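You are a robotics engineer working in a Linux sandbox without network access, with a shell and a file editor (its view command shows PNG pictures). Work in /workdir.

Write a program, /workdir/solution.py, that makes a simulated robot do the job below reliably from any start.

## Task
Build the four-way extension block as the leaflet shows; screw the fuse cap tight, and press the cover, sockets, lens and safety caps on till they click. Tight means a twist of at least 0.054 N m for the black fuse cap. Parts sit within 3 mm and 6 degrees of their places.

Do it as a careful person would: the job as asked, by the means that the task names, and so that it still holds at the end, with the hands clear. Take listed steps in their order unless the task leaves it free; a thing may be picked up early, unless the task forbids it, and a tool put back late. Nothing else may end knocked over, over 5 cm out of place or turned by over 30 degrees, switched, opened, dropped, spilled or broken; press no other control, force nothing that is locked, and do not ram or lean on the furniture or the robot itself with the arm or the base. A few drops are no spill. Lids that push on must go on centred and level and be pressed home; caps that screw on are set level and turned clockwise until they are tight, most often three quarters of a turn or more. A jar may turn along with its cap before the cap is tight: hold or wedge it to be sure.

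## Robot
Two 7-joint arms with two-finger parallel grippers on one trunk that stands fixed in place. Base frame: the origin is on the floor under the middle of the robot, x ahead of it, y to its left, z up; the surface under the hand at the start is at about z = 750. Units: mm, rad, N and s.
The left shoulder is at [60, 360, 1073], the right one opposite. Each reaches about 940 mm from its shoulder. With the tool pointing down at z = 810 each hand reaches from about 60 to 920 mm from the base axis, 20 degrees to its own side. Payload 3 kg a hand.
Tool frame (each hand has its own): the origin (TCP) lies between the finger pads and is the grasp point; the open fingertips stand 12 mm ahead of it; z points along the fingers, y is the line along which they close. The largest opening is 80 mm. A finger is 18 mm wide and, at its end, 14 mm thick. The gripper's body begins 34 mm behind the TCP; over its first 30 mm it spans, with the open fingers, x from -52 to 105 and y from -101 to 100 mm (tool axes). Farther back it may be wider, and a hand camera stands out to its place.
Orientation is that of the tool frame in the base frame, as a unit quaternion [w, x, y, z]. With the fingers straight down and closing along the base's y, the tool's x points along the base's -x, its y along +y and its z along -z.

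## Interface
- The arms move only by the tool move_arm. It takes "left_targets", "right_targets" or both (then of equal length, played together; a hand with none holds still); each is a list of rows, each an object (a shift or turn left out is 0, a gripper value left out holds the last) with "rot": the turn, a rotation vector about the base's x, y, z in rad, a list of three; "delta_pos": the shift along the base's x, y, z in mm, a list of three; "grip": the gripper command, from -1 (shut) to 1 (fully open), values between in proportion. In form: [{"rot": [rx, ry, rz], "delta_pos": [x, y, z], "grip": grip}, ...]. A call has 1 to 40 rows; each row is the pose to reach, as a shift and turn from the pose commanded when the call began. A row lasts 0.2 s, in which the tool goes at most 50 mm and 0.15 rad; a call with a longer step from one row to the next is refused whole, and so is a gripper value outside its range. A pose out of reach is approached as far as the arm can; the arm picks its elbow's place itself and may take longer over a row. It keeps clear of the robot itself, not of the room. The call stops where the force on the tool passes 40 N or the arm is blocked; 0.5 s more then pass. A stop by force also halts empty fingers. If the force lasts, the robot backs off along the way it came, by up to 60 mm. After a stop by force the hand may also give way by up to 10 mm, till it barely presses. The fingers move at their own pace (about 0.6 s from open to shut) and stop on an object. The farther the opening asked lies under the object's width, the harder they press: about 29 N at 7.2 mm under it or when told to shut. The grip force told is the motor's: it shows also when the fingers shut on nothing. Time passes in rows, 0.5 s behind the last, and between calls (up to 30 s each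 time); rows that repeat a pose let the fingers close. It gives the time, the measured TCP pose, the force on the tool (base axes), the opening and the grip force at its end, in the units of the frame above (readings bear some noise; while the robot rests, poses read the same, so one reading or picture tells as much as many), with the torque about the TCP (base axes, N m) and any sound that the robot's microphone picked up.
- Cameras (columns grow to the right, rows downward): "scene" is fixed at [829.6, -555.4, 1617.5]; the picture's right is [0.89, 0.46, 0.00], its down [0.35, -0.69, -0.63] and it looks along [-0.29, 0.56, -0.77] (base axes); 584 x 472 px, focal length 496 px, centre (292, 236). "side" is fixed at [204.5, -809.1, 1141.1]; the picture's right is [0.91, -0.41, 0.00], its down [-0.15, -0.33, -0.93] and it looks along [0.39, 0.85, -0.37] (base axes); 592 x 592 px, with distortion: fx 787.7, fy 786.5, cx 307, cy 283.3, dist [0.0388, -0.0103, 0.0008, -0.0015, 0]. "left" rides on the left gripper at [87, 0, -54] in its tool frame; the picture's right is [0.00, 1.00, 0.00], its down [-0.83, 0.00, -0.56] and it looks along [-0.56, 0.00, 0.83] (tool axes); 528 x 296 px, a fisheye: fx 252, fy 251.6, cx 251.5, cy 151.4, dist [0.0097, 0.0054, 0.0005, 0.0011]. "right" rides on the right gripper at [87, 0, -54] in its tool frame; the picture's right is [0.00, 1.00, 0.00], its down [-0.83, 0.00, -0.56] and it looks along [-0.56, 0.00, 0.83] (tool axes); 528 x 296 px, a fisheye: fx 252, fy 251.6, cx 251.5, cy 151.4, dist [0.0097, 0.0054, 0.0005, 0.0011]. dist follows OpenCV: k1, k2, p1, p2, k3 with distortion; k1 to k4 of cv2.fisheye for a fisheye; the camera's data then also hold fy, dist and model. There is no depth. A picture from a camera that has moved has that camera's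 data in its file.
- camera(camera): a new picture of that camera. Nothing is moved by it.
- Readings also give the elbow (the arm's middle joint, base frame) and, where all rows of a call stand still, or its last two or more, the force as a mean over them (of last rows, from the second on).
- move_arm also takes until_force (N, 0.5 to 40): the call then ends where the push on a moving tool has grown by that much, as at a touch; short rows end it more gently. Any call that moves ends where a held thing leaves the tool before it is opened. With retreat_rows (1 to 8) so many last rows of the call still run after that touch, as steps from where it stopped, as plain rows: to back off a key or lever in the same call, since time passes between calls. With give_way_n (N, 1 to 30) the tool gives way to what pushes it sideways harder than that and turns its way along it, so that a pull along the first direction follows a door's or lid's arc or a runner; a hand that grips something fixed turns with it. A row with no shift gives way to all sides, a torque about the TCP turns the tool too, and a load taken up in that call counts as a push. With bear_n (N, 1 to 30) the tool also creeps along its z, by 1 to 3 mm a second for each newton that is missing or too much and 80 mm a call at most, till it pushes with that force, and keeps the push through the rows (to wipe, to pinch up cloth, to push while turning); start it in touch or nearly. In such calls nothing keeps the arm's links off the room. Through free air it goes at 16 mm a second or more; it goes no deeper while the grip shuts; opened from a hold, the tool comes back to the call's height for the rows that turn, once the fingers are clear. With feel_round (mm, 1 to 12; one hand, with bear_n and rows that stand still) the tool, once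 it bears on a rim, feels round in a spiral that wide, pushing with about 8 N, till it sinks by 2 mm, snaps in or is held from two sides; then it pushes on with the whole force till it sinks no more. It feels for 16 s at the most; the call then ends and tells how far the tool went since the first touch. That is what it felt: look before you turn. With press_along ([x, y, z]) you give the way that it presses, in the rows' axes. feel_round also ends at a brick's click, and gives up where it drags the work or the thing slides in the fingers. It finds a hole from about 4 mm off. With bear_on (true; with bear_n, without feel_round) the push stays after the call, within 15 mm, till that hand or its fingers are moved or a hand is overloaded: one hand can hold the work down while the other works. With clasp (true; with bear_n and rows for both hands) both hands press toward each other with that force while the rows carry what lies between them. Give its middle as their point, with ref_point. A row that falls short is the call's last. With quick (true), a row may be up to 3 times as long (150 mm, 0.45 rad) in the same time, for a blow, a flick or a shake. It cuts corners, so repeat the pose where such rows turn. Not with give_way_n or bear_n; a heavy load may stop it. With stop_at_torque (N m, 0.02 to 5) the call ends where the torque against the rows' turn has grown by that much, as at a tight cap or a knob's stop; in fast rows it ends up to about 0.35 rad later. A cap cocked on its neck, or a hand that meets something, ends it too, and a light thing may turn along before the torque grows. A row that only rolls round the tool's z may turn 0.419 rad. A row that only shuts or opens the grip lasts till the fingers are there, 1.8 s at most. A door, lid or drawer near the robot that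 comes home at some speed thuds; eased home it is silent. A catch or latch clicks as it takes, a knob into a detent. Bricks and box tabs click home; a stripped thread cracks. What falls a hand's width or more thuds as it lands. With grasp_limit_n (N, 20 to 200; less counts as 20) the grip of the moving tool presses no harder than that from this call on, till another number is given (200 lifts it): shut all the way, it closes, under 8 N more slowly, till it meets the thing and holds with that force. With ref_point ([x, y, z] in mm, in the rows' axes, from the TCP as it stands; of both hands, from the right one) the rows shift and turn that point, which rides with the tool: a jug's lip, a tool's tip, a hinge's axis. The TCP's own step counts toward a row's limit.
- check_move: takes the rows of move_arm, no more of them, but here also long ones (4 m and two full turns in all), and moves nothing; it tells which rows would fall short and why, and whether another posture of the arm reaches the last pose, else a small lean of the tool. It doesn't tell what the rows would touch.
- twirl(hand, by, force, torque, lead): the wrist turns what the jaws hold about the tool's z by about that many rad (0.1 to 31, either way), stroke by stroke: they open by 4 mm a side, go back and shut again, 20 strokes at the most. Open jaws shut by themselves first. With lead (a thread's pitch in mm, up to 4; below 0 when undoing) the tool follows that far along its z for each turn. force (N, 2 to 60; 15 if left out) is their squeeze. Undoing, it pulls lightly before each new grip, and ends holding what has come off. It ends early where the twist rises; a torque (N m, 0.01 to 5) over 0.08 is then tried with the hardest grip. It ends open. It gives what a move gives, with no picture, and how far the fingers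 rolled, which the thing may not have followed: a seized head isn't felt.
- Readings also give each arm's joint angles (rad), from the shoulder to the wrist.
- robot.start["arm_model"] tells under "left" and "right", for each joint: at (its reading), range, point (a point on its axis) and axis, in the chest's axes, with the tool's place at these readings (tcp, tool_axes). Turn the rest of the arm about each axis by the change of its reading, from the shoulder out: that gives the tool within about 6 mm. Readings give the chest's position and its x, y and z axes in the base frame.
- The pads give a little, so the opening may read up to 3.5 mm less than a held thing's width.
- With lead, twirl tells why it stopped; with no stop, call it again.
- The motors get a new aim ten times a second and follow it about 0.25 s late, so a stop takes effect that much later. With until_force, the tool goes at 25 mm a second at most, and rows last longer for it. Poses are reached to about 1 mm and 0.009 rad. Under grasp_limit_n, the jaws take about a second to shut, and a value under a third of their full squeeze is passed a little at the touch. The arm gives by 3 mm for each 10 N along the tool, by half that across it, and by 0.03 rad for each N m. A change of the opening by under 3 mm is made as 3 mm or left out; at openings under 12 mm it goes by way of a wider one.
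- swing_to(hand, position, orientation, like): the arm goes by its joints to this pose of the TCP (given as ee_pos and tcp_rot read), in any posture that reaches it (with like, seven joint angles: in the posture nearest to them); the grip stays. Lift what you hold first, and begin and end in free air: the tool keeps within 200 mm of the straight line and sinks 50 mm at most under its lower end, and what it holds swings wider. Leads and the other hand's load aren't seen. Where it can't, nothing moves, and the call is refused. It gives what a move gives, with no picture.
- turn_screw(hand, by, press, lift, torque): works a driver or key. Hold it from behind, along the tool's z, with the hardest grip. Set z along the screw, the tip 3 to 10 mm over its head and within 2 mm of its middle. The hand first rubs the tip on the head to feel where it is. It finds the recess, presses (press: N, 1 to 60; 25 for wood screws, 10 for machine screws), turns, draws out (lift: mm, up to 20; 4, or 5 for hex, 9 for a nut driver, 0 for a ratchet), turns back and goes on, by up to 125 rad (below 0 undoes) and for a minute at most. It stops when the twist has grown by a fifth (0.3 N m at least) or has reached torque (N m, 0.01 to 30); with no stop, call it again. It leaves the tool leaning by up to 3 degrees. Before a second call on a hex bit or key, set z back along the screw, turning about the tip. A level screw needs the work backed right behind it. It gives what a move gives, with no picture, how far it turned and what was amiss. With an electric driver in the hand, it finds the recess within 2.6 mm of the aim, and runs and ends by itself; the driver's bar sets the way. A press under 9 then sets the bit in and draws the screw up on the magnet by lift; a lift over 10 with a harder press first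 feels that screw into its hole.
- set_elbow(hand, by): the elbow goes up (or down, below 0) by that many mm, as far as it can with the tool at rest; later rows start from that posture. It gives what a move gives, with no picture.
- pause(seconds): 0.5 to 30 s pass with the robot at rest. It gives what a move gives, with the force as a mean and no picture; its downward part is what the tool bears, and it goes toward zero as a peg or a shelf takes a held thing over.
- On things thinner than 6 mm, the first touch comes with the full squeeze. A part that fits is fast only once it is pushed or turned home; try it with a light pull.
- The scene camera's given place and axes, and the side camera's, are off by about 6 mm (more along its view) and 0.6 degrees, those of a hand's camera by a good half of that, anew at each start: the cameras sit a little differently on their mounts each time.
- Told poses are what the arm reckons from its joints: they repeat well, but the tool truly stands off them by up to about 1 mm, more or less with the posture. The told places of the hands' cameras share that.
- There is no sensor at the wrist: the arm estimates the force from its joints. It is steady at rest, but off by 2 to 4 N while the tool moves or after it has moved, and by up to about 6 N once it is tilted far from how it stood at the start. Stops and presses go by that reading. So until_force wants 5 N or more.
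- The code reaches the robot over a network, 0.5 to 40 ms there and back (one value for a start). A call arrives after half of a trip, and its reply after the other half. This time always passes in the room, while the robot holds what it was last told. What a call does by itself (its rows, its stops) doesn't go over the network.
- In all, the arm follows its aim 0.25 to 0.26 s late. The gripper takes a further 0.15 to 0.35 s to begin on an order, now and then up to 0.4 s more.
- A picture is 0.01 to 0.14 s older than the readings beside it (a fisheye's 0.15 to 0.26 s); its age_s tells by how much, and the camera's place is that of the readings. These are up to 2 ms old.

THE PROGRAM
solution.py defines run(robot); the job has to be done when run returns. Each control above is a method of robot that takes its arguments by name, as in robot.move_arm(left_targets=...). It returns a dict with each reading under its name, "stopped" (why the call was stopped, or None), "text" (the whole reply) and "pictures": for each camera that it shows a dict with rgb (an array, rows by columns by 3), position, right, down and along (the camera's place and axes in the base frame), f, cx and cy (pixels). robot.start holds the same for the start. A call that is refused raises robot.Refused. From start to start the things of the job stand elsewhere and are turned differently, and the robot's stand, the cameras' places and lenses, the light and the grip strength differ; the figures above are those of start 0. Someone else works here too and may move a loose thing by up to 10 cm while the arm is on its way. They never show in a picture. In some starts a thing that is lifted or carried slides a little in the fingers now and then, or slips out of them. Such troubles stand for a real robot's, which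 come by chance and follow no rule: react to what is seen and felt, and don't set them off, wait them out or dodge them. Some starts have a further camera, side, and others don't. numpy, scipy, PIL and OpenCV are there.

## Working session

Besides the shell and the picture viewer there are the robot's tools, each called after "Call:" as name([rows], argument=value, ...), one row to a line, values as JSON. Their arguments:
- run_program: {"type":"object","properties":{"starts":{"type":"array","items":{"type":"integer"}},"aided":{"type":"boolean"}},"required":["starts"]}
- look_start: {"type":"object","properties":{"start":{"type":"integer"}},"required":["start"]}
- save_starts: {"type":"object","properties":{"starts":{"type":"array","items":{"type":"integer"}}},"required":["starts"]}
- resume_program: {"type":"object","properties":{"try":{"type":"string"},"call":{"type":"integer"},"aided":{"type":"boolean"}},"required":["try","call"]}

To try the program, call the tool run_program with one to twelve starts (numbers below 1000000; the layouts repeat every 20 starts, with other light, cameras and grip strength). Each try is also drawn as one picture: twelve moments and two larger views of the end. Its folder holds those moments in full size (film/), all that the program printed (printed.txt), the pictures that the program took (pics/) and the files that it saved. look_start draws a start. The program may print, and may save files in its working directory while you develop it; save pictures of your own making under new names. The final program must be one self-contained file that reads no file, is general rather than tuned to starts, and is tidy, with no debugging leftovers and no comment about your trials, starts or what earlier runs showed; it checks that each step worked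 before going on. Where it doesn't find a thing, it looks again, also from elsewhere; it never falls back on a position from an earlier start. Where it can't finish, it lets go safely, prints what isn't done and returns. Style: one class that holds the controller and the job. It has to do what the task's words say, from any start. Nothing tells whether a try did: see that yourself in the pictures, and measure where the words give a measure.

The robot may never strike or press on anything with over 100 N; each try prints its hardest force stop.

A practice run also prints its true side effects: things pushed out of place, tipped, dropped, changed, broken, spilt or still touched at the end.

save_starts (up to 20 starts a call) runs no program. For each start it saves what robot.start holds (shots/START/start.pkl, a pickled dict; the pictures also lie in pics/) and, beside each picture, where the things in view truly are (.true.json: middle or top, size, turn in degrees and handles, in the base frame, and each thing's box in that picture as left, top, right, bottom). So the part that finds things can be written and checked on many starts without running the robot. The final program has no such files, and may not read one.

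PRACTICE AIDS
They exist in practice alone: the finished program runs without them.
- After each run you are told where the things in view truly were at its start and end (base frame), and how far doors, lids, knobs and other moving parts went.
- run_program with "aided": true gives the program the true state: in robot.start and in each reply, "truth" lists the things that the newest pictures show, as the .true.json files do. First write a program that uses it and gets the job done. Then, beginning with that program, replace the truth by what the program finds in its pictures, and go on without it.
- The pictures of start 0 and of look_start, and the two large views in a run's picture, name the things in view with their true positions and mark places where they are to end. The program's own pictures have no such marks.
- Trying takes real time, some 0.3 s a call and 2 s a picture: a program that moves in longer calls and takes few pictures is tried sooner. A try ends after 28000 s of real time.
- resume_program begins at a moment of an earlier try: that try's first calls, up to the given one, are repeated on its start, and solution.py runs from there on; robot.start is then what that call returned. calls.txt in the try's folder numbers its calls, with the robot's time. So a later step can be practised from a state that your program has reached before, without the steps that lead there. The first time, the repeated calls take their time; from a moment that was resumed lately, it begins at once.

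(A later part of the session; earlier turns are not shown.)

```bash
cd /workdir && cat src/b_kit.py
```

```text
# ------------------------------------------------------------------------------------ kit
# A part's frame has its origin under its middle, z up and y along the block, toward the inlet.

# A colour runs between two hues (log red/green, log blue/green), with some slack and a range of brightness.
COLOURS = {"white": ((-0.01, -0.04), (0.03, -0.08), 0.07, (40, 400)),
           "grey": ((-0.05, 0.01), (-0.03, 0.05), 0.05, (25, 145)),
           "black": ((-0.13, -0.08), (0.08, -0.07), 0.12, (0, 52)),
           "hole": ((-0.05, 0.02), (0.02, -0.05), 0.15, (0, 50)),
           "red": ((0.6, -0.09), (1.35, -0.36), 0.2, (12, 140)),
           "orange": ((0.46, -0.7), (0.57, -1.5), 0.09, (25, 170)),
           "yellow": ((0.14, -0.7), (0.22, -1.6), 0.07, (25, 220)),
           "wood": ((0.2, -0.3), (0.28, -0.43), 0.08, (12, 110)),
           "brass": ((0.13, -0.55), (0.27, -0.95), 0.15, (15, 250)),
           "brown": ((0.33, -0.31), (0.43, -0.42), 0.08, (10, 90)),
           "green": ((-0.45, -0.42), (-1.03, -0.78), 0.18, (12, 140)),
           "blue": ((-0.3, 0.35), (-0.68, 0.64), 0.18, (15, 160)),
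           "steel": ((-0.08, -0.08), (0.03, -0.03), 0.08, (35, 240)),
           "sand": ((0.04, -0.15), (0.12, -0.22), 0.07, (35, 160)),
           "mat": ((-0.23, -0.08), (-0.19, -0.08), 0.045, (35, 140)),
           "sheen": ((-0.03, -0.02), (0.02, 0.01), 0.05, (45, 90)),
           "gleam": ((0.0, 0.0), (0.1, -0.5), 0.12, (190, 500)),
           "window": None}
GLARES = {"black": "sheen", "brass": "gleam"}
MAT_RGB = (70, 90, 82)
COLOUR_NAMES = list(COLOURS)
UNDERSIDE = -0.02, 1.0
WINDOWS = (-128, -28, -78, 22)
TABLE_Z = 750
BOARD_THICKNESS = 12
DOWN = np.diag([-1.0, 1.0, -1.0, 1.0])
MOUNT = shift(86.5, 0, -53.5) @ spin(y=-np.arctan2(87, 128)) @ spin(z=np.pi / 2)


def base_shape():
    solids = [solid("white", (58, 330), (0, 3), radius=7.5), solid("white", (44, 2.5), (0, 15.8), (0, -163.75)),
              solid("white", (32.1, 26.1), (2, 11.8), (0, 120)), solid("window", (28.5, 22.5), inlay(11.8), (0, 120)),
              solid("white", (33.8, 2), (2, 11.6), (0, 141.4)),
              disc("black", 14.3, (2, 32.7), (0, 64)), disc("hole", 8.6, inlay(32.7), (0, 64))]
    for side in (1, -1):
        solids += [solid("white", (2.5, 316), (0, 15.8), (side * 27.75, 0)),
                   solid("white", (7.4, 2.5), (0, 15.8), (side * 18.3, 163.75)),
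                   solid("white", (2.2, 21), (2, 11.6), (side * 15.8, 152)),
                   solid("white", (44, 3), (2, 10.8), (0, side * 97.15 - 53))]
        solids += [solid("white", (5.4, 4), (2, 11.3), (x, side * 88.25 - 53)) for x in (7.5, -7.5)]
    return shape(*solids, pitch=3)


def cover_shape():
    return shape(solid("white", (58, 330), (0, 15), radius=7.5), solid("window", (27.2, 21.1), inlay(15), (0, 120)),
                 disc("window", 7.6, inlay(15), (0, 92)), disc("window", 15.7, inlay(15), (0, 64)),
                 *[solid("window", (43, 37), inlay(15), (0, y)) for y in WINDOWS], pitch=3)


def mark(colour, point, size, hole=False):
    """What gives a part away in a picture: a blob of a colour, or a hole in that colour."""
    return Record(colour=colour, point=np.array(point, float), size=size, hole=hole)


def grips(across, width, floor, at=(0, 0), cost=0.0, sideways=(), tilts=range(-21, 43, 7)):
    """Ways to pinch a part across its x or y with the fingertips no lower than floor: the tool's
    pose in the part's frame at several tilts and, to free the part only, shifted sideways."""
    return [Record(frame=shift(*at, floor) @ spin(z=(across == "x") * np.pi / 2 + flip)
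                   @ shift(side, 0, 12 * np.cos(tilt) + 9.5 * abs(np.sin(tilt))) @ spin(y=tilt) @ DOWN,
                   width=width, aside=abs(side), cost=cost + abs(side) / 10 + (tilt / 0.35) ** 2 * (1 + (tilt < 0)))
            for flip in (0, np.pi) for side in (0, *sideways, *np.negative(sideways)) for tilt in np.radians(tilts)]


def holds(across, width, depth, frame=spin(y=np.pi)):
    """Ways to pinch a fallen part that leave its top free: so deep past the origin of a frame, against its z."""
    return [Record(frame=frame @ grip.frame, width=width, cost=grip.aside / 10)
            for grip in grips(across, width, -depth, sideways=(3.2, 6.4, 9.6), tilts=range(-90, 91, 15))]


def stance(body, sign, tilt=(0, 0), height=0.0):
    """A way in which a loose part shows: its shape, its mark and its pose over the ground."""
    rest = spin(*np.radians(tilt))
    return Record(body=body, mark=sign, rest=raised(rest, height - carry(rest, body.corners)[:, 2].min()))


def part(name, body, sign, turns=1, travel=9, slack=1.5, clicks=False, pinches=(), perch=None, housed=(),
         tippy=False, falls=(), fallen_sign=None, fallen_pinches=()):
    """A kind of part.  It looks the same at so many turns about z, sinks by travel into its place (less
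    slack under a light push), and may wait in a holder: perch above the mat, or in the stances housed.
    After a fall it may lie tilted about x and y by one of the pairs of degrees in falls."""
    return Record(name=name, body=body, turns=turns, travel=travel, slack=slack, clicks=clicks, tippy=tippy,
                  grips=sorted(pinches, key=lambda grip: grip.cost), holds=fallen_pinches,
                  stances=[*housed, *[stance(body, sign, height=z) for z in (perch, 0) if z is not None]],
                  falls=[stance(body, fallen_sign or sign, tilt) for tilt in falls])


def like_poses(kind, pose):
    return [pose @ spin(z=2 * np.pi * n / kind.turns) for n in range(kind.turns)]


def rail(colour, y):
    body = shape(solid(colour, (9.5, 15.7), (0, 19.3), (0, y)), solid("brass", (6, 190), (0, 3)),
                 *[solid("brass", (4.1, 8.2), (2, 11.5), (0, clip)) for clip in (-75, -25, 25, 75)])
    strip = [hold for place in {-50, 0, 50} - {y} for side in (1, -1)
             for hold in holds("x", 3, 2.5, shift(0, place, 1.5) @ spin(y=side * np.pi / 2))]
    return part(colour + " rail", body, mark(colour, (0, y, 14), 14), turns=1 if y else 2,
                pinches=grips("y", 16, 12.5, (0, y)), perch=6, falls=[(0, 90), (0, -90)],
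                fallen_sign=mark(colour, (0, y, 10), 16), fallen_pinches=strip)


ROUND = 24
FUSE_SOLIDS = disc("steel", 6.2, (0, 6.5)), disc("sand", 5.7, (6.5, 25.5)), disc("steel", 6.2, (25.5, 32))
BASE = part("base", base_shape(), mark("black", (0, 64, 22), 17))
INLET = part(
    "inlet", shape(solid("black", (28, 20), (0, 22.6)), solid("window", (20.6, 2), (5, 17.2), (0, 9.02)),
                   *[disc("brass", 3.2, (21, 23.4), (x, -5)) for x in (-8, 0, 8)], pitch=1.5),
    mark("black", (0, 0, 3), 26), travel=13, slack=2, pinches=grips("x", 28, 14.3) + grips("y", 20, 11, cost=0.5),
    falls=[(90, 0), (-90, 0), (0, 90), (0, -90), (180, 0)], fallen_sign=mark("black", (0, 0, 11), 26),
    fallen_pinches=holds("x", 28, 11.5) + holds("y", 20, 11.5))
SWITCH = part(
    "switch", shape(solid("black", (25.2, 18.3), (0, 30)), solid("red", (19.9, 14), (30, (34, 0.25)), radius=2),
                    pitch=1.5),
    mark("red", (0, 0, 33), 18), turns=2, slack=3, pinches=grips("x", 26, 16) + grips("y", 20, 24, cost=1.5),
    falls=[(90, 0), (0, 90), (180, 0)], fallen_sign=mark("black", (0, 0, 15), 28),
    fallen_pinches=holds("x", 26, 13) + holds("y", 20, 13))
BROWN, GREEN, BLUE = rail("brown", 50), rail("green", 0), rail("blue", -50)
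COVER = part("cover", cover_shape(), mark("white", (0, 64, 15), 16, hole=True), slack=2.5, clicks=True,
             pinches=grips("x", 58, 3) + grips("y", 13, 9, (0, -3), cost=1))
FUSE = part(
    "fuse", shape(*FUSE_SOLIDS, pitch=1), mark("sand", (0, 0, 20), 8), ROUND, travel=19, slack=5,
    pinches=grips("y", 6, 22), tippy=True, falls=[(90, 0)], fallen_pinches=holds("y", 6, 17),
    housed=[stance(shape(*FUSE_SOLIDS, disc("wood", 17, (0, 13)), pitch=1.5), mark("wood", (0, 0, 8), 17))])
FUSE_CAP = part(
    "fuse cap", shape(disc("black", 20.4, ((0, 0.7), 3, 13.5, (17, 0.7))), disc("hole", 8.5, UNDERSIDE), pitch=1.5),
    mark("black", (0, 0, 6), 21), ROUND, travel=13, slack=8.5, pinches=grips("y", 21, 5),
    falls=[(90, 0), (180, 0)], fallen_sign=mark("black", (0, 0, 10), 21), fallen_pinches=holds("y", 21, 12))
LENS = part(
    "lens", shape(disc("orange", 5.4, ((0, 0.5), 2, 6)), disc("orange", 12.7, (5.6, 12.8, (16, 1.1), (17.8, 2.9))),
                  pitch=1),
    mark("orange", (0, 0, 13), 13), ROUND, travel=6, slack=3.5, clicks=True, perch=6,
    pinches=grips("x", 13, 9, sideways=(4,)), tippy=True, falls=[(55, 0), (90, 0), (180, 0)],
    fallen_sign=mark("orange", (0, 0, 11), 13), fallen_pinches=holds("y", 6, 4.8))
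SOCKET = part(
    "socket", shape(solid("grey", (40.6, 34.6), ((0, 0.4), 1, 6.5)),
                    solid("grey", (47.9, 41.9), ((5.9, 0.7), 6.6, 13.4, (14, 0.6)), radius=4),
                    disc("window", 37.8, (13, 14.005)),
                    *[disc("hole", 5.8, face, (x, 0)) for x in (-9.5, 9.5) for face in (inlay(14), UNDERSIDE)],
                    pitch=1.5),
    mark("grey", (9.5, 0, 14), 6, hole=True), turns=2, travel=6, slack=3.5, clicks=True,
    pinches=grips("x", 48, 7.5, sideways=(7, 13)) + grips("y", 42, 7.5, sideways=(8, 16)),
    falls=[(180, 0)], fallen_sign=mark("grey", (9.5, 0, 0), 6, hole=True),
    fallen_pinches=holds("x", 48, 12.5) + holds("y", 42, 12.5))
SAFETY_CAP = part(
    "safety cap", shape(disc("yellow", 33, (9.6, 12.3)),
                        solid("yellow", (24, 11.8), (12, 21.3, (22.3, 0.9)), radius=1.5),
                        *[disc("yellow", 4.2, ((0, 0.6), 2, 10), (x, 0)) for x in (-9.5, 9.5)], pitch=1.5),
    mark("yellow", (0, 0, 15), 30), turns=2, travel=10, slack=6, clicks=True, perch=3,
    pinches=grips("y", 11.5, 15) + grips("x", 24, 15, cost=1.5), tippy=True,
    falls=[(34, 0), (134, 0), (180, 0)], fallen_sign=mark("yellow", (0, 0, 12), 30),
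    fallen_pinches=holds("x", 23.5, 8.5))

LEAFLET = [(INLET, shift(0, 153, 3)), (SWITCH, shift(0, 120, 3)),
           (BROWN, shift(-15, -53, 3)), (GREEN, shift(0, -53, 3)), (BLUE, shift(15, -53, 3)),
           (COVER, shift(0, 0, 16)), (FUSE, shift(0, 64, 14)), (FUSE_CAP, shift(0, 64, 33.3)), (LENS, shift(0, 92, 25)),
           *[(SOCKET, shift(0, y, 25)) for y in WINDOWS], *[(SAFETY_CAP, shift(0, y, 29)) for y in (-78, -128)]]

FINGER = shape(solid("black", (20, 16), (-9, 11), (0, 7)), solid("white", (23, 24), (-45, -7), (0, 16)), pitch=5)
FINGER_ROOM = shape(solid("black", (20, 18), (-9, 12), (0, 9.5)), solid("white", (24, 30), (-45, -9), (0, 17)))
OPEN_PADS = shape(*[solid("black", (18.95, 8.86), (-5.2, 8.9), (0, y)) for y in (-44.43, 44.43)], pitch=1)
OPEN_PADS.weights *= np.abs(OPEN_PADS.points[:, 1]) > 42
PALM = shape(solid("white", (72, 210), (-110, -29)), solid("black", (30, 50), (-100, -44), (-42, 0)),
             solid("black", (56, 42), (-105, -41), (97, 0)), disc("white", 110, (-260, -105)), pitch=5)
BOARD = shape(solid("mat", (335, 900), (-BOARD_THICKNESS, 0), (57.5, 0)), solid("wood", (82, 354), (0, 6)), pitch=6)
# Out of bounds for the hand: the table, and the room beside and behind the board.
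SURROUNDINGS = shape(solid("white", (1200, 1400), (-100, -BOARD_THICKNESS)),
                     solid("white", (500, 800), (-BOARD_THICKNESS, (250, 150)), (495, 0)),
                     *[solid("white", (1200, 200), (-BOARD_THICKNESS, 500), (0, y)) for y in (-660, 660)], pitch=40)


def hand_bodies(tool, width):
    """The room that the hand needs to close on a width, or to let go of it, as (body, pose)."""
    return [(PALM, tool), *[(FINGER_ROOM, tool @ spin(z=turn) @ shift(y=width / 2)) for turn in (0, np.pi)]]
```

```bash
cd /workdir && cat src/c_vision.py
```

```text
# --------------------------------------------------------------------------------- vision

CLEAR, FAINT = 0.3, 0.15
FLAT = (4, 4, 0.01, 1e-4, 1e-4, 0.15)
FREE = (5, 5, 5, 0.15, 0.15, 0.15)
ASKEW = (5, 5, 5, 0.3, 0.3, 0.3)
WIDE = (7, 5, 4, 3, 2, 2)
BROAD = 40


def view_of(picture):
    """A picture made ready for measuring, with its camera where the picture tells."""
    eye = shift(*picture["position"])
    eye[:3, :3] = Rotation.from_matrix(np.c_[picture["right"], picture["down"], picture["along"]]).as_matrix()
    image = cv2.GaussianBlur(picture["rgb"].astype(np.float32), (0, 0), 0.6)
    valid = np.zeros(image.shape[:2], np.float32)
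    valid[4:-4, 4:-4] = 1
    if picture.get("model") == "fisheye":
        rows, columns = np.indices(valid.shape)
        valid[np.hypot(columns - picture["cx"], rows - picture["cy"]) > 1.06 * picture["f"]] = 0
    return Record(lens=picture, eye=eye, image=image, valid=valid, gain=np.ones(3), screens=[])


def white_balance(view):
    """The gains that give the green mat in a view its known colour."""
    values = view.image[view.valid > 0]
    green = values[(values[:, 1] > 1.04 * values[:, ::2].max(1)) & (values[:, 1] > 30)]
    return np.divide(MAT_RGB, np.median(green, 0)) if len(green) > 500 else np.ones(3)


def project(lens, points):
    """Pixels of points given in the camera's frame."""
    k = lens.get("dist", np.zeros(5))
    across, depth = points[..., :2], points[..., 2:]
    if lens.get("model") == "fisheye":
        radius = np.maximum(length(across), 1e-9)[..., None]
        angle = np.arctan2(radius, depth)
        square = angle ** 2
        flat = across / radius * angle * (1 + square * (k[0] + square * (k[1] + square * (k[2] + square * k[3]))))
    else:
        x, y = np.moveaxis(np.clip(across / np.maximum(depth, 1e-3), -1.5, 1.5), -1, 0)
        square = x * x + y * y
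        gain = 1 + square * (k[0] + square * (k[1] + square * k[4]))
        flat = np.stack([x * gain + 2 * k[2] * x * y + k[3] * (square + 2 * x * x),
                         y * gain + 2 * k[3] * x * y + k[2] * (square + 2 * y * y)], -1)
    return flat * (lens["f"], lens.get("fy", lens["f"])) + (lens["cx"], lens["cy"])


def pixels_at(image, pixels):
    """The image's values at pixels of any leading shape; 0 outside it."""
    flat = np.asarray(pixels, np.float32).reshape(-1, 2)
    padded = np.pad(flat, ((0, 1024 - len(flat) % 1024), (0, 0))).reshape(-1, 1024, 2)
    values = cv2.remap(image, padded, None, cv2.INTER_LINEAR).reshape(-1, *image.shape[2:])
    return values[:len(flat)].reshape(pixels.shape[:-1] + image.shape[2:])


def in_sight(view, points, screens):
    """Which points (camera frame) lie in the picture, with no screen (body, pose) before them."""
    pixels = project(view.lens, points)
    seen = (points[..., 2] > 0) & (pixels_at(view.valid, pixels) > 0.99)
    for body, pose in screens:
        if seen.any():
            seen[seen] = ~hidden(body, pose, points[seen])
    return seen


def visible_edges(view, body, pose, screens=()):
    """The edge samples that the view shows of a body at a pose in the camera's frame."""
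    points = carry(pose, body.points)
    normals = body.normals @ pose[:3, :3].T
    facing = -dot(normals, unit(points)[:, None])
    outline = (facing[:, 0] > 0) != (facing[:, 1] > 0)
    crease = (facing > 0.12).all(1) & (dot(normals[:, 0], normals[:, 1]) < 0.6)
    index = np.flatnonzero(outline | crease)
    index = index[in_sight(view, points[index], [(body, pose), *screens])]
    points, outline = points[index], outline[index]
    face = np.where(outline, facing[index].argmax(1), (normals[index] @ view.eye[2, :3]).argmax(1))
    pixels = project(view.lens, points)
    along = project(view.lens, points + 0.1 * body.tangents[index] @ pose[:3, :3].T) - pixels
    inward = np.where(outline[:, None], -unit(body.normals[index].sum(1)), 0) * 0.2 + body.inward[index, face]
    inward = project(view.lens, points + 0.1 * inward @ pose[:3, :3].T) - pixels
    across = unit(along[:, ::-1] * (1, -1))
    across *= np.where(dot(across, inward) > 0, -1, 1)[:, None]
    weights = body.weights[index] * np.minimum(length(along) / 0.15, 1) * np.where(outline, 1, 0.5)
    return Record(index=index, points=body.points[index], pixels=pixels, across=across, weights=weights,
                  outline=outline, colours=body.colours[index])


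def edge_strength(edges, outward, level):
    """How well colour steps (outward, on a mean level) suit their edges: white is the brighter
    side of its edges, a hole the darker one, and black the darker side of its outline."""
    names = np.array(COLOUR_NAMES)[edges.colours]
    sign = 1.0 * ((names == "hole") | (names == "window") | (names == "black") & edges.outline) - (names == "white")
    size = length(outward) / (level + 25)
    return np.where(sign[:, None] * outward.sum(-1) >= 0, size, 0)


def match_edges(view, edges, reach):
    """For each edge sample, the offset across it of the best step in the picture, and its strength."""
    offsets = np.arange(-reach - 1.5, reach + 1.6, 0.5)
    sideways = edges.across[:, ::-1] * (1, -1)
    spots = edges.pixels[:, None] + offsets[:, None] * edges.across[:, None]
    profile = np.mean([pixels_at(view.image, spots + s * sideways[:, None]) for s in (-1.2, 0, 1.2)], 0)
    outward = profile[:, 4:] - profile[:, :-4] + profile[:, 3:-1] - profile[:, 1:-3]
    strength = edge_strength(edges, outward, profile.mean((1, 2))[:, None])
    before, middle, after = strength[:, :-2], strength[:, 1:-1], strength[:, 2:]
    peaks = np.where((middle >= before) & (middle > after), middle, 0)
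    best = (np.sqrt(peaks) * np.exp(-0.7 * (offsets[3:-3] / reach) ** 2)).argmax(1)
    pick = np.arange(len(best)), best
    bend = np.minimum(before[pick] - 2 * middle[pick] + after[pick], -1e-6)
    fine = np.clip(0.25 * (before[pick] - after[pick]) / bend, -0.25, 0.25)
    return offsets[3:-3][best] + fine, peaks[pick]


def fit_edges(sights, place, spread, reaches=(4, 3, 2, 2)):
    """Finds the unknowns, expected within spread of 0, that lay bodies' edges on the pictures.

    sights lists (view, body, screens); place(unknowns) gives each body's pose in its camera."""
    spread = np.asarray(spread, float)
    scaled = np.zeros(len(spread))
    for reach in reaches:
        poses = place(scaled * spread)
        trials = [place((scaled + 1e-3 * axis) * spread) for axis in np.eye(len(spread))]
        slopes, misses, weights, trusts = [], [], [], []
        for n, (view, body, screens) in enumerate(sights):
            edges = visible_edges(view, body, poses[n], screens)
            offsets, strength = match_edges(view, edges, reach)
            moved = project(view.lens, np.array([carry(trial[n], edges.points) for trial in trials]))
            slopes.append(dot(moved - edges.pixels, edges.across).T / 1e-3)
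            misses.append(offsets)
            weights.append(edges.weights)
            trusts.append(np.clip((strength - 0.08) / 0.25, 0, 1))
        slopes, misses, weights, trusts = map(np.concatenate, (slopes, misses, weights, trusts))
        change = np.zeros(len(spread))
        for width in np.geomspace(reach / 2, 0.5, 5):
            rest = misses - slopes @ change
            weighted = slopes.T * (weights * trusts / (1 + (rest / width) ** 2) ** 2 / 0.6 ** 2)
            normal = weighted @ slopes + np.eye(len(spread))
            change = np.linalg.solve(normal, weighted @ misses - scaled)
        scaled += change
    close = np.exp(-0.5 * ((misses - slopes @ change) / 0.8) ** 2)
    return Record(unknowns=scaled * spread, doubt=np.sqrt(np.diag(np.linalg.inv(normal))) * spread,
                  support=weights.sum(), quality=(weights * trusts * close).sum() / max(weights.sum(), 1.0))


def sight(view, body, others=()):
    """What fit_edges needs of a body in a view; the fingers and others (body, pose) may hide it."""
    back = inverse(view.eye)
    return view, body, [(screen, back @ pose) for screen, pose in [*view.screens, *others]]


def likeness(values, colour):
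    """How likely, from 0 to 1, balanced pixels show a colour in some light or shade."""
    first, last, slack, brightness = COLOURS[colour]
    logs, level, streak = np.log(values + 10), values.mean(-1), np.subtract(last, first)
    hue = logs[..., ::2] - logs[..., 1:2] - first
    off_hue = length(hue - np.clip(hue @ streak / (streak @ streak), 0, 1)[..., None] * streak) / slack
    off_level = np.log((level + 10) / (np.clip(level, *brightness) + 10)) / 0.18
    match = 1 / (1 + off_hue ** 4 + off_level ** 4)
    if colour in GLARES:
        match = np.maximum(match, 0.5 * likeness(values, GLARES[colour]))
    return match * (1 - 0.8 * likeness(values, "mat")) if colour == "black" else match


def colour_score(view, points, colours, seen):
    """How well the picture bears out the colours of the seen face points (last axis but one)."""
    values = pixels_at(view.image, project(view.lens, points)) * view.gain
    total = weight = 0.0
    for colour in set(colours.astype(int)) - {COLOUR_NAMES.index("window")}:
        mine = colours == colour
        count = seen[..., mine].sum(-1)
        hits = (likeness(values[..., mine, :], COLOUR_NAMES[colour]) * seen[..., mine]).sum(-1)
        total, weight = total + hits / np.maximum(count, 1) ** 0.6, weight + count ** 0.4
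    return total / np.maximum(weight, 1)


def colour_match(view, body, screens, pose):
    """The colour score of a body at a pose in the camera's frame."""
    points = carry(pose, body.faces[:, :3])
    return colour_score(view, points, body.faces[:, 6], in_sight(view, points, [(body, pose), *screens]))


def measure(views, body, pose, spread, others=(), frame=None, reaches=(4, 3, 2, 2)):
    """The body's pose near the given one, with a score from 0 to 1 for how well the views show it.

    spread is the expected error along and about the axes of frame (else of the body's middle)."""
    frame = shift(*carry(pose, (body.low + body.high) / 2)) if frame is None else frame
    if body.round and abs(pose[:3, 2] @ frame[:3, 2]) > 0.9:
        spread = (*spread[:5], 1e-4)
    sights = [sight(view, body, others) for view in views]
    backs = [inverse(view.eye) for view in views]
    within = inverse(frame) @ pose

    def place(step):
        return frame @ nudge(np.eye(4), step) @ within

    fit = fit_edges(sights, lambda step: [back @ place(step) for back in backs], spread, reaches)
    pose = place(fit.unknowns)
    colour = np.mean([colour_match(*seen, back @ pose) for seen, back in zip(sights, backs)])
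    return Record(body=body, pose=pose, support=fit.support, score=fit.quality * colour * min(1, fit.support / 8))


def clearest(found):
    return max(found, key=lambda item: item.score)


def unless_beaten(expected, rivals, margin=1.25):
    """The expected finding, or the clearest rival if that is clearer by the margin."""
    rival = clearest([expected, *rivals])
    return rival if rival.score > margin * expected.score + 0.03 else expected


def levels_near(ground, place):
    return {ground(place[:2] + aside) for aside in itertools.product((-18, 18), repeat=2)}


def spots_of(view, sign, centre, radius):
    """Places like a mark in the level plane round centre, the likeliest first."""
    ticks = np.arange(-radius - sign.size, radius + sign.size, sign.size / 4)
    grid = np.stack([*np.meshgrid(ticks, ticks), np.zeros((len(ticks),) * 2)], -1) + centre
    points = carry(inverse(view.eye), grid)
    inner = cv2.GaussianBlur(pixels_at(view.image, project(view.lens, points)), (0, 0), 0.7) * view.gain
    ring = np.array([np.roll(inner, offset, (0, 1))
                     for offset in ((4, 0), (3, 3), (0, 4), (-3, 3), (-4, 0), (-3, -3), (0, -4), (3, -3))])
    steps = length(ring) - length(inner) if sign.hole else length(ring - inner)
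    contrast = np.sort(steps / (length(ring) + length(inner) + 30), axis=0)[:4].mean(0)
    rating = cv2.GaussianBlur(contrast * likeness(np.median(ring, 0) if sign.hole else inner, sign.colour), (0, 0), 1.2)
    peaks = (rating == cv2.dilate(rating, np.ones((7, 7)))) & (rating > 0.02) & (length(grid - centre) < radius)
    peaks[peaks] = in_sight(view, points[peaks], sight(view, None)[2])
    return grid[peaks][np.argsort(-rating[peaks])]


def likely_poses(view, way, spot):
    """Turns a part in a stance about its mark, held near spot; gives the poses, the likeliest first."""
    body, offset = way.body, carry(way.rest, way.mark.point)
    count = int(np.clip(2 * length((carry(way.rest, body.corners) - offset)[:, :2]).max(), 36, 240))
    yaws = np.arange(count) * 2 * np.pi / count if not body.round or abs(way.rest[2, 2]) < 0.99 else [0]
    poses = np.array([shift(*spot) @ spin(z=yaw) @ shift(*-offset) @ way.rest for yaw in yaws])
    back, faces = inverse(view.eye), body.faces[::1 + len(body.faces) // 1000]
    points = np.array([carry(back @ pose, faces[:, :3]) for pose in poses])
    seen = dot(faces[:, 3:6] @ (back @ poses)[:, :3, :3].transpose(0, 2, 1), unit(points)) < -0.3
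    seen &= in_sight(view, points, [])
    colours = colour_score(view, points, faces[:, 6], seen)
    ticks = np.linspace(-3, 3, 7) if body.span.max() > BROAD else np.linspace(-0.45, 0.45, 17) * way.mark.size
    slips = np.array([(x, y, 0) for x in ticks for y in ticks])
    rated = []
    for n in np.argsort(-colours)[:max(36, count // 4) if colours.max() > 0.25 else 0]:
        edges = visible_edges(view, body, back @ poses[n])
        pixels = project(view.lens, carry(back, carry(poses[n], edges.points)[:, None] + slips))
        outside, inside = (pixels_at(view.image, pixels + side * edges.across[:, None]) for side in (1.5, -1.5))
        strength = np.minimum(edge_strength(edges, outside - inside, (outside + inside).mean(-1) / 2), 0.35)
        fits = edges.weights @ strength / max(edges.weights.sum(), 4)
        best = np.argsort(-fits)[:5]
        fits = fits[best] * colour_score(view, points[n] + slips[best, None] @ view.eye[:3, :3], faces[:, 6], seen[n])
        rated.append((fits.max(), shift(*slips[best[fits.argmax()]]) @ poses[n]))
    return [pose for _, pose in sorted(rated, key=lambda pair: -pair[0])]


def search(view, stances, ground, centre, radius, others=(), tries=4):
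    """Parts that the view shows in one of the stances within radius of centre (x, y), the clearest first.

    ground(place) gives the height of the surface; marks on others (body, pose) are passed over."""
    eye, back, found = view.eye[:3, 3], inverse(view.eye), []
    for way in stances:
        height = carry(way.rest, way.mark.point)[2]
        spots = spots_of(view, way.mark, np.r_[centre, ground(centre) + height], radius)[:50]
        spots = spots[in_sight(view, carry(back, spots + 20 * unit(spots - eye)), sight(view, None, others)[2])]
        for spot in spots[:tries]:
            for level in levels_near(ground, spot):
                place = eye + (spot - eye) * (level + height - eye[2]) / (spot[2] - eye[2])
                fits = [measure([view], way.body, pose, FLAT, others) for pose in likely_poses(view, way, place)[:4]]
                found += [item for item in fits if ground(middle(item)[:2]) == level]
    return apart(found)


def stances_near(item):
    """The stances that come nearest to how a loose part is tilted."""
    ways = item.kind.stances + item.kind.falls
    upness = [(item.pose @ inverse(way.rest))[2, 2] for way in ways]
    return [way for way, up in zip(ways, upness) if up > max(upness) - 1e-3]


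def middle(item):
    return carry(item.pose, (item.body.low + item.body.high) / 2)


def overlap(first, second):
    """Whether two findings take up much of the same room."""
    def share(one, other):
        return np.mean(gap_to(other.body, carry(inverse(other.pose) @ one.pose, one.body.faces[::3, :3])) < 2)
    return max(share(first, second), share(second, first)) > 0.3


def apart(found):
    """The findings, the clearest first, without those that overlap a clearer one."""
    kept = []
    for item in sorted(found, key=lambda item: -item.score):
        if item.score > FAINT and not any(overlap(item, other) for other in kept):
            kept.append(item)
    return kept
```

```bash
cd /workdir && sed -n 1,380p src/d_job.py
```

```text
# ----------------------------------------------------------------------------------- arms

LONGEST_STRETCH = 710
ROLL_MIDDLE, ROLL_RANGE = -0.785, 2.6
PARKED = [0, -0.76, 0, 2.88, 0, 1.02, 0]
# The joints' shares in a swivel of the elbow, and the third joint's angle that keeps it a little inward.
SWIVEL = np.array([-0.8, 0, 1, 0, -0.85, 0, -0.45])
TUCKED = -0.32


def wrist_of(arm, tool):
    """For a tool pose: the wrist's distance from the shoulder and the angle of the last joint."""
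    flange = carry(inverse(tool), arm.shoulder) + (0, 0, 207)
    roll = wrapped(arm.side * np.arctan2(flange[1], flange[0]), ROLL_MIDDLE)
    return np.hypot(length(flange[:2]) - 88, flange[2]), roll


def effort(arm, tool):
    """How awkward a tool pose, and the way down to it, is for the arm; infinite out of reach."""
    stretch, roll = wrist_of(arm, tool)
    if max(stretch, wrist_of(arm, raised(tool, 60))[0]) > LONGEST_STRETCH or abs(roll - ROLL_MIDDLE) > ROLL_RANGE:
        return np.inf
    return 0.04 * roll ** 2 + stretch / 2000 + max(stretch - 685, 0) / 50


def fingers_of(arm, tool):
    return [(FINGER, tool @ spin(z=turn) @ shift(y=arm.opening / 2)) for turn in (0, np.pi)]


def has_room(tool, width, obstacles):
    return not any(collide(*pair) for pair in itertools.product(obstacles, hand_bodies(tool, width)))


def approach(arm, kind, grip, pose, obstacles):
    """The easiest of a part's like poses at which the hand has room for a grip: (effort, pose)."""
    poses = like_poses(kind, pose)
    for cost, n in sorted((effort(arm, like @ grip.frame), n) for n, like in enumerate(poses)):
        if cost < np.inf and has_room(poses[n] @ grip.frame, grip.width, obstacles):
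            return cost, poses[n]
    return np.inf, None


def within_reach(arm, tool):
    """The tool pose, drawn toward the shoulder as far as it takes to reach it."""
    for _ in range(200):
        if wrist_of(arm, tool)[0] > LONGEST_STRETCH + 3:
            tool = shift(*3 * unit(arm.shoulder[:2] - tool[:2, 3])) @ tool
    return tool


def posture_of(arm, tool):
    """A tool pose as x, y, z, lean about x and y, and yaw; the yaw is one that the wrist can make."""
    axis = np.cross((0, 0, -1), tool[:3, 2])
    lean = unit(axis) * np.arctan2(length(axis), -tool[2, 2])
    level = spin(*-lean) @ tool @ DOWN
    outward = np.arctan2(*(tool[:2, 3] - arm.shoulder[:2])[::-1])
    yaw = wrapped(np.arctan2(level[1, 0], level[0, 0]), outward + arm.side * ROLL_MIDDLE)
    return np.r_[tool[:3, 3], lean[:2], yaw]


def tool_at(posture):
    return shift(*posture[:3]) @ spin(*posture[3:5]) @ spin(z=posture[5]) @ DOWN


# ------------------------------------------------------------------------------------ job

TOUCH_N, PRESS_N = 7, 30
CAP_TORQUE, CAP_PITCH, CAP_TURNS = 0.12, 1.5, 3
MEETING = 500, 0, TABLE_Z + 240
SLIPS = (0, 0), (4, 0), (-4, 0), (0, 4), (0, -4)
SPIRAL = np.reshape([(0.16 * angle * np.sin(angle), 0.16 * angle * np.cos(angle))
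                     for angle in np.sqrt(np.arange(1, 61) * 9.0)], (-1, 3, 2))


class Job:
    """Drives both arms and keeps track of the block, the loose parts and the fitted ones."""

    def __init__(self, robot):
        self.robot = robot
        self.arms = [Record(name=name, side=side, mount=MOUNT, gain=None, block=None, held=None,
                            shoulder=np.add(robot.start["chest position"], robot.start["arm_model"][name]["point"][0]))
                     for name, side in (("left", 1), ("right", -1))]
        self.block = shift(z=TABLE_Z + BOARD_THICKNESS)
        self.loose, self.fitted, self.decoys = [], [], []
        self.covered = np.mgrid[-100:215:5, -440:440:5, 0:1].reshape(3, -1).T
        self.clicks = 0
        self.note(robot.start)
        for arm in self.arms:
            arm.aim = arm.pose

    def run(self):
        try:
            self.find_block()
            self.take_stock()
            for kind, goal in LEAFLET[len(self.fitted):]:
                self.fit(kind, goal)
            print("The extension block is built.")
        except (RuntimeError, self.robot.Refused) as trouble:
            print(f"Stopped: {trouble}. Not fitted: {', '.join(kind.name for kind, _ in LEAFLET[len(self.fitted):])}.")
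        for arm in self.arms:
            with contextlib.suppress(RuntimeError, self.robot.Refused):
                if arm.held:
                    self.set_down(arm, arm.held.way.source)
                self.park(arm)

    # ---- moving

    def note(self, reply):
        """Takes the readings of a reply."""
        for arm in self.arms:
            arm.pose = shift(*reply[arm.name + "_ee_pos"])
            arm.pose[:3, :3] = Rotation.from_quat(np.roll(reply[arm.name + "_tcp_rot"], -1)).as_matrix()
            arm.opening, arm.joints = reply[arm.name + "_opening"], np.array(reply[arm.name + "_joint angles"])
            if arm.held and arm.opening < min(arm.held.opening - 3, 0.6 * arm.held.opening):
                arm.held = None
        self.listen(reply)

    def listen(self, reply):
        self.clicks += any(line.startswith("heard") and ("snap" in line or "click" in line)
                           for line in reply["text"].splitlines())

    def move(self, arm, poses, opening=None, touching=False, **options):
        """Plays tool poses as rows and tells whether they ran to their end.

        arm.aim is where the last command puts the tool in free air; readings there correct it."""
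        steps = [step_between(arm.aim, pose) for pose in poses]
        grip = {} if opening is None else {"grip": min(opening, 80) / 40 - 1}
        rows = [{"delta_pos": step[:3].tolist(), "rot": step[3:].tolist(), **grip} for step in steps]
        reply = self.robot.move_arm(**{arm.name + "_targets": rows}, **options)
        self.note(reply)
        finished = not reply["stopped"] and "out of reach" not in reply["text"]
        error = step_between(poses[-1], arm.pose)
        share = 1 if not finished else 0 if touching else 1 if length(error[:3]) > 2 else 0.3
        arm.aim = nudge(poses[-1], share * error)
        return finished

    def swing(self, arm, tool, joints):
        """Goes by the joints to a tool pose, in the posture nearest to the given one."""
        orientation = np.roll(Rotation.from_matrix(tool[:3, :3]).as_quat(), 1)
        with contextlib.suppress(self.robot.Refused):
            self.note(self.robot.swing_to(hand=arm.name, position=tool[:3, 3].tolist(),
                                          orientation=orientation.tolist(), like=list(map(float, joints))))
            arm.aim = arm.pose

    def clear_above(self, arm, tool):
        """The tool pose, raised till the hand and what it holds pass over everything."""
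        bodies = hand_bodies(tool, arm.opening) + ([(arm.held.body, tool @ arm.held.pose)] if arm.held else [])
        lowest = min(carry(pose, body.corners)[:, 2].min() for body, pose in bodies)
        highest = max(carry(pose, body.corners)[:, 2].max() for body, pose in self.things())
        return raised(tool, max(highest + 12 - lowest, 0))

    def travel(self, arm, target, opening=None):
        """Goes up, across and down to a tool pose, and tells whether it got there."""
        start, end = posture_of(arm, arm.aim), posture_of(arm, target)
        count = int(max(length(end[:3] - start[:3]) / 38, length(end[3:] - start[3:]) / 0.13)) + 2
        across = [within_reach(arm, self.clear_above(arm, tool_at(posture)))
                  for posture in np.linspace(start, end, count)]
        corners = [arm.aim, *across]
        path = [pose for leg in zip(corners, corners[1:]) for pose in straight(*leg)]
        for n in range(0, len(path), 10):
            if not self.move(arm, path[n:n + 10], opening):
                return False
            if abs(arm.joints[2] - TUCKED) > 0.25:
                self.swing(arm, arm.aim, arm.joints + (TUCKED - arm.joints[2]) * SWIVEL)
        return misfit(FINGER, path[-1], target) < 0.5 or self.move(arm, straight(arm.aim, target), opening)

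    def lower(self, arm, target, force, stride=2.0):
        """Sinks to a tool pose, or till the push grows by force; gives the height left over it."""
        self.move(arm, straight(arm.aim, target, stride)[:40], touching=True, until_force=force)
        return arm.pose[2, 3] - target[2, 3]

    def set_opening(self, arm, opening):
        if not self.move(arm, [arm.aim], opening, touching=True):
            self.move(arm, [arm.aim], opening, touching=True)

    def rise(self, arm, by):
        self.move(arm, straight(arm.aim, raised(arm.aim, by), 15))

    def park(self, arm):
        """Takes a hand out of the other one's way."""
        rest = shift(*arm.shoulder + (300, 10 * arm.side, -50)) @ DOWN
        if misfit(FINGER, arm.pose, rest) > 10:
            self.travel(arm, within_reach(arm, raised(self.clear_above(arm, arm.aim), 30)))
            self.swing(arm, rest, PARKED)
        if misfit(FINGER, arm.pose, rest) > 10 and not self.travel(arm, rest):
            raise RuntimeError(f"the {arm.name} arm is blocked")

    def other(self, arm):
        return self.arms[arm is self.arms[0]]

    # ---- seeing

    def things(self, block=None, without=None):
        """The block and the loose parts, as (body, pose)."""
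        block = self.block if block is None else block
        return [(BASE.body, block), *[(kind.body, block @ goal) for kind, goal in self.fitted],
                *[(item.body, item.pose) for item in self.loose if item is not without]]

    def ground(self, place):
        """The height of the mat or the table at a place."""
        under = carry(inverse(self.block), [[*place, self.block[2, 3] - BOARD_THICKNESS / 2]])
        return self.block[2, 3] - BOARD_THICKNESS * (gap_to(BOARD, under)[0] > 0)

    def look(self, arm):
        """A new view from a hand at rest."""
        self.note(self.robot.pause(seconds=0.5))
        reply = self.robot.camera(camera=arm.name)
        self.listen(reply)
        view = view_of(reply["pictures"][arm.name])
        view.tool = view.eye @ inverse(MOUNT)
        view.tool[:3, 3] = arm.pose[:3, 3]
        view.eye = view.tool @ arm.mount
        view.gain = white_balance(view) if arm.gain is None else arm.gain
        view.screens = fingers_of(arm, view.tool)
        if all(other.gain is not None for other in self.arms):
            shown = pixels_at(view.image, project(view.lens, carry(inverse(view.eye) @ self.block, self.covered)))
            self.covered = self.covered[likeness(shown * view.gain, "mat") < 0.6]
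        return view

    def look_from(self, arm, tool, opening=80):
        self.park(self.other(arm))
        self.travel(arm, within_reach(arm, self.clear_above(arm, tool)), opening)
        return self.look(arm)

    def find_pads(self, arm, view):
        """Roughly places a hand's camera by where it shows the open finger pads."""
        guesses = [view.tool @ MOUNT @ shift(*offset) @ inverse(MOUNT)
                   for offset in itertools.product((-4, 0, 4), (-4, 0, 4), (-10, 0, 10))]
        bare = Record(**{**vars(view), "eye": view.tool @ MOUNT, "screens": []})
        pads = clearest(measure([bare], OPEN_PADS, guess, (6, 6, 6, 1e-4, 1e-4, 1e-4), reaches=(7, 5, 3, 2))
                        for guess in guesses)
        arm.mount = inverse(pads.pose) @ bare.eye
        view.eye = view.tool @ arm.mount

    def find_block(self):
        """Looks over the table for the base, then measures it with each hand."""
        for x, y in ((560, 130), (560, -60), (640, 280), (400, 200), (400, -200), (620, -280)):
            arm = self.arms[y < 0]
            view = self.look_from(arm, shift(x, y, TABLE_Z + 220) @ DOWN)
            self.find_pads(arm, view)
            found = search(view, BASE.stances, lambda place: TABLE_Z + BOARD_THICKNESS, np.array([x + 60, y]), 300, tries=6)
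            if found and found[0].score > CLEAR and all(self.calibrate(arm, found[0].pose) for arm in self.arms):
                self.block = nudge(self.arms[0].block, step_between(*[arm.block for arm in self.arms]) / 2)
                return
        raise RuntimeError("the base was not found")

    def calibrate(self, arm, block):
        """Finds how the camera sits on a hand, and where that hand has the base, from views all round."""
        views, arm.block = [], block
        for y, z, yaw in ((60, 210, 0), (105, 130, 0), (105, 80, 60), (105, 80, -90), (105, 110, -165)):
            tool = shift(*carry(arm.block, (0, 0, z)) + (0, arm.side * y, 0)) @ spin(z=arm.side * yaw * DEG) @ DOWN
            views.append(self.look_from(arm, tool))
            if len(views) == 1:
                self.find_pads(arm, views[0])
            sights = [sight(view, BASE.body) for view in views] + [(view, OPEN_PADS, []) for view in views]

            def mount_and_block(step):
                return nudge(np.eye(4), step[:6]) @ arm.mount, nudge(arm.block, step[6:])

            def place(step):
                mount, base = mount_and_block(step)
                return [inverse(view.tool @ mount) @ base for view in views] + [inverse(mount)] * len(views)

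            spread = (1, 1, 1, 0.006, 0.006, 0.006, 8, 8, 2, 1e-4, 1e-4, 0.03)
            fit = fit_edges(sights, place, spread, (7, 5, 4, 3, 2, 2))
            arm.mount, arm.block = mount_and_block(fit.unknowns)
        arm.gain, arm.home = views[0].gain, arm.block
        return fit.quality > 0.4

    def survey(self):
        """Views of the whole work place, one by one."""
        for arm in self.arms[::-1]:
            for x, y in ((50, 130), (50, 350), (-140, 350), (-140, 130)):
                yield self.look_from(arm, shift(*self.block[:3, 3] + (x, arm.side * y, 150)) @ DOWN)

    def spot(self, kind, views, fallen=False):
        """Adds the parts of a kind that are still missing, as far as the views show them."""
        stances = kind.stances + kind.falls if fallen else kind.stances
        found = [item for view in views
                 for item in search(view, stances, self.ground, carry(view.tool, (-35, 0, 0))[:2], 210, self.things(),
                                    tries=8 if kind is SOCKET else 2)]
        for item in found:
            item.kind = kind
            item.score *= 0.7 ** self.doubts(item)
        for item in apart(found)[:self.missing(kind)]:
            if not fallen or self.examine(item):
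                self.loose.append(item)
            else:
                self.decoys.append(middle(item))

    def doubts(self, item):
        """How often a closer look at this place has shown nothing."""
        return sum(length(middle(item) - place) < 15 for place in self.decoys)

    def examine(self, item):
        """Finds how a part that may have fallen lies, from views all round; tells whether it is there."""
        kind, centre, others = item.kind, middle(item), self.things()
        arm = min(self.arms, key=lambda arm: length(arm.shoulder - centre))
        yaw = np.arctan2(*(centre - arm.shoulder)[1::-1]) + arm.side * ROLL_MIDDLE
        views = [self.look_from(arm, shift(*centre) @ shift(z=45) @ spin(z=yaw + arm.side * turn) @ DOWN)
                 for turn in (-2, 0, 2)]
        guesses = [guess for view in views for way in kind.stances + kind.falls
                   for guess in search(view, [way], self.ground, centre[:2], 25 + kind.body.span.max() / 4, others, 2)]
        lying, leaning = ([measure(views, guess.body, guess.pose, spread, others, reaches=WIDE) for guess in guesses]
                          for spread in (FLAT, ASKEW))
        found = [seen for seen in lying + leaning if seen.score > 0.8 * CLEAR]
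        for seen in lying:
            seen.score *= 1.15
        if found:
            seen = max(found, key=lambda seen: seen.score * seen.support ** 0.5)
            item.body, item.pose = seen.body, seen.pose
        return bool(found)

    def missing(self, kind):
        return sum(other is kind for other, _ in LEAFLET[len(self.fitted):]) - len(self.stock(kind))

    def stock(self, kind):
        return [item for item in self.loose if item.kind is kind]

    def forget(self, item):
        self.loose = [other for other in self.loose if other is not item]

    def take_stock(self, lost=None):
        """Finds the loose parts, beginning with those that are hardest to mistake."""
        views, self.loose = list(self.survey()), []
        for kind in (COVER, SWITCH, GREEN, BLUE, BROWN, SAFETY_CAP, SOCKET, LENS, INLET, FUSE_CAP, FUSE):
            if self.missing(kind) and kind is not lost:
                self.spot(kind, views)
        if lost:
            self.spot(lost, views, fallen=True)

    def track_block(self, arm, view):
        """Measures the block anew, by its outermost parts that sit fast."""
        members = [(BASE, np.eye(4)), *self.fitted]
        fast = [n for n, (kind, _) in enumerate(members) if kind is COVER or kind is SOCKET] or [0]
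        things = self.things(arm.block) + ([(arm.held.body, view.tool @ arm.held.pose)] if arm.held else [])
        sights = [sight(view, things[n][0], things[:n] + things[n + 1:]) for n in fast]

        def fit_from(start, spread, support=20):
            fit = fit_edges(sights, lambda step: [back @ nudge(start, step) @ members[n][1] for n in fast], spread)
            return Record(pose=nudge(start, fit.unknowns), score=fit.quality * min(1, fit.support / support),
                          support=max(fit.support, support))

        flat, back = levelled(arm.block, arm.home[2, 3]), inverse(view.eye)
        seen = clearest(fit_from(start, (1, 1, 0.2, 1e-4, 1e-4, 0.005)) for start in (flat, arm.home))
        seen = unless_beaten(seen, [fit_from(shift(x, y, 1) @ flat, (3, 3, 1.5, 0.01, 0.03, 0.015), seen.support)
                                    for x, y in ((0, 0), (0, 7), (0, -7), (5, 0), (-5, 0))])
        if seen.score > CLEAR:
            arm.block = seen.pose

    def track_held(self, arm, view):
        """Measures how the part sits in the fingers: as it was gripped, unless it clearly slid."""
        held = arm.held

        def fit_from(pose, spread):
            return measure([view], held.body, pose, spread, self.things(arm.block), frame=view.tool)

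        gripped = view.tool @ held.gripped
        seen = unmoved = fit_from(gripped, (0.5, 0.3, 0.1, 1e-3, 1e-3, 1e-3))
        sunk = [fit_from(raised(gripped, -drop), (0.4, 0.3, 1.5, 1e-3, 1e-3, 1e-3)) for drop in (0, 3, 7)]
        seen = unless_beaten(seen, sunk)
        seen = unless_beaten(seen, [fit_from(shift(*x * view.tool[:3, 0]) @ seen.pose, (2, 0.3, 0.2, 1e-3, 1e-3, 1e-3))
                                    for x in (-4, 0, 4)])
        if held.body.span[:2].min() > BROAD:
            seen = unless_beaten(seen, [fit_from(view.tool @ spin(y=turn) @ inverse(view.tool) @ seen.pose,
                                                 (2, 0.3, 1, 1e-3, 0.1, 1e-3)) for turn in (-0.1, 0, 0.1)])
        held.pose = inverse(view.tool) @ seen.pose
        if seen is not unmoved:
            held.gripped = held.pose

    # ---- planning

    def obstacles(self, item):
        return [(BOARD, self.block), (SURROUNDINGS, self.block), *self.things(without=item)]

    def transfer(self, arms, item, start, end, final, also=()):
        """The cheapest way to take a part from one pose, also clear of some bodies there, to another."""
        obstacles, best = self.obstacles(item), Record(cost=np.inf, arm=None, item=item)
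        for grip, arm in itertools.product(item.kind.grips, arms):
            straight_on = grip.aside < 7 and (grip.frame[2, 2] < -0.999 or item.kind is not FUSE_CAP)
```

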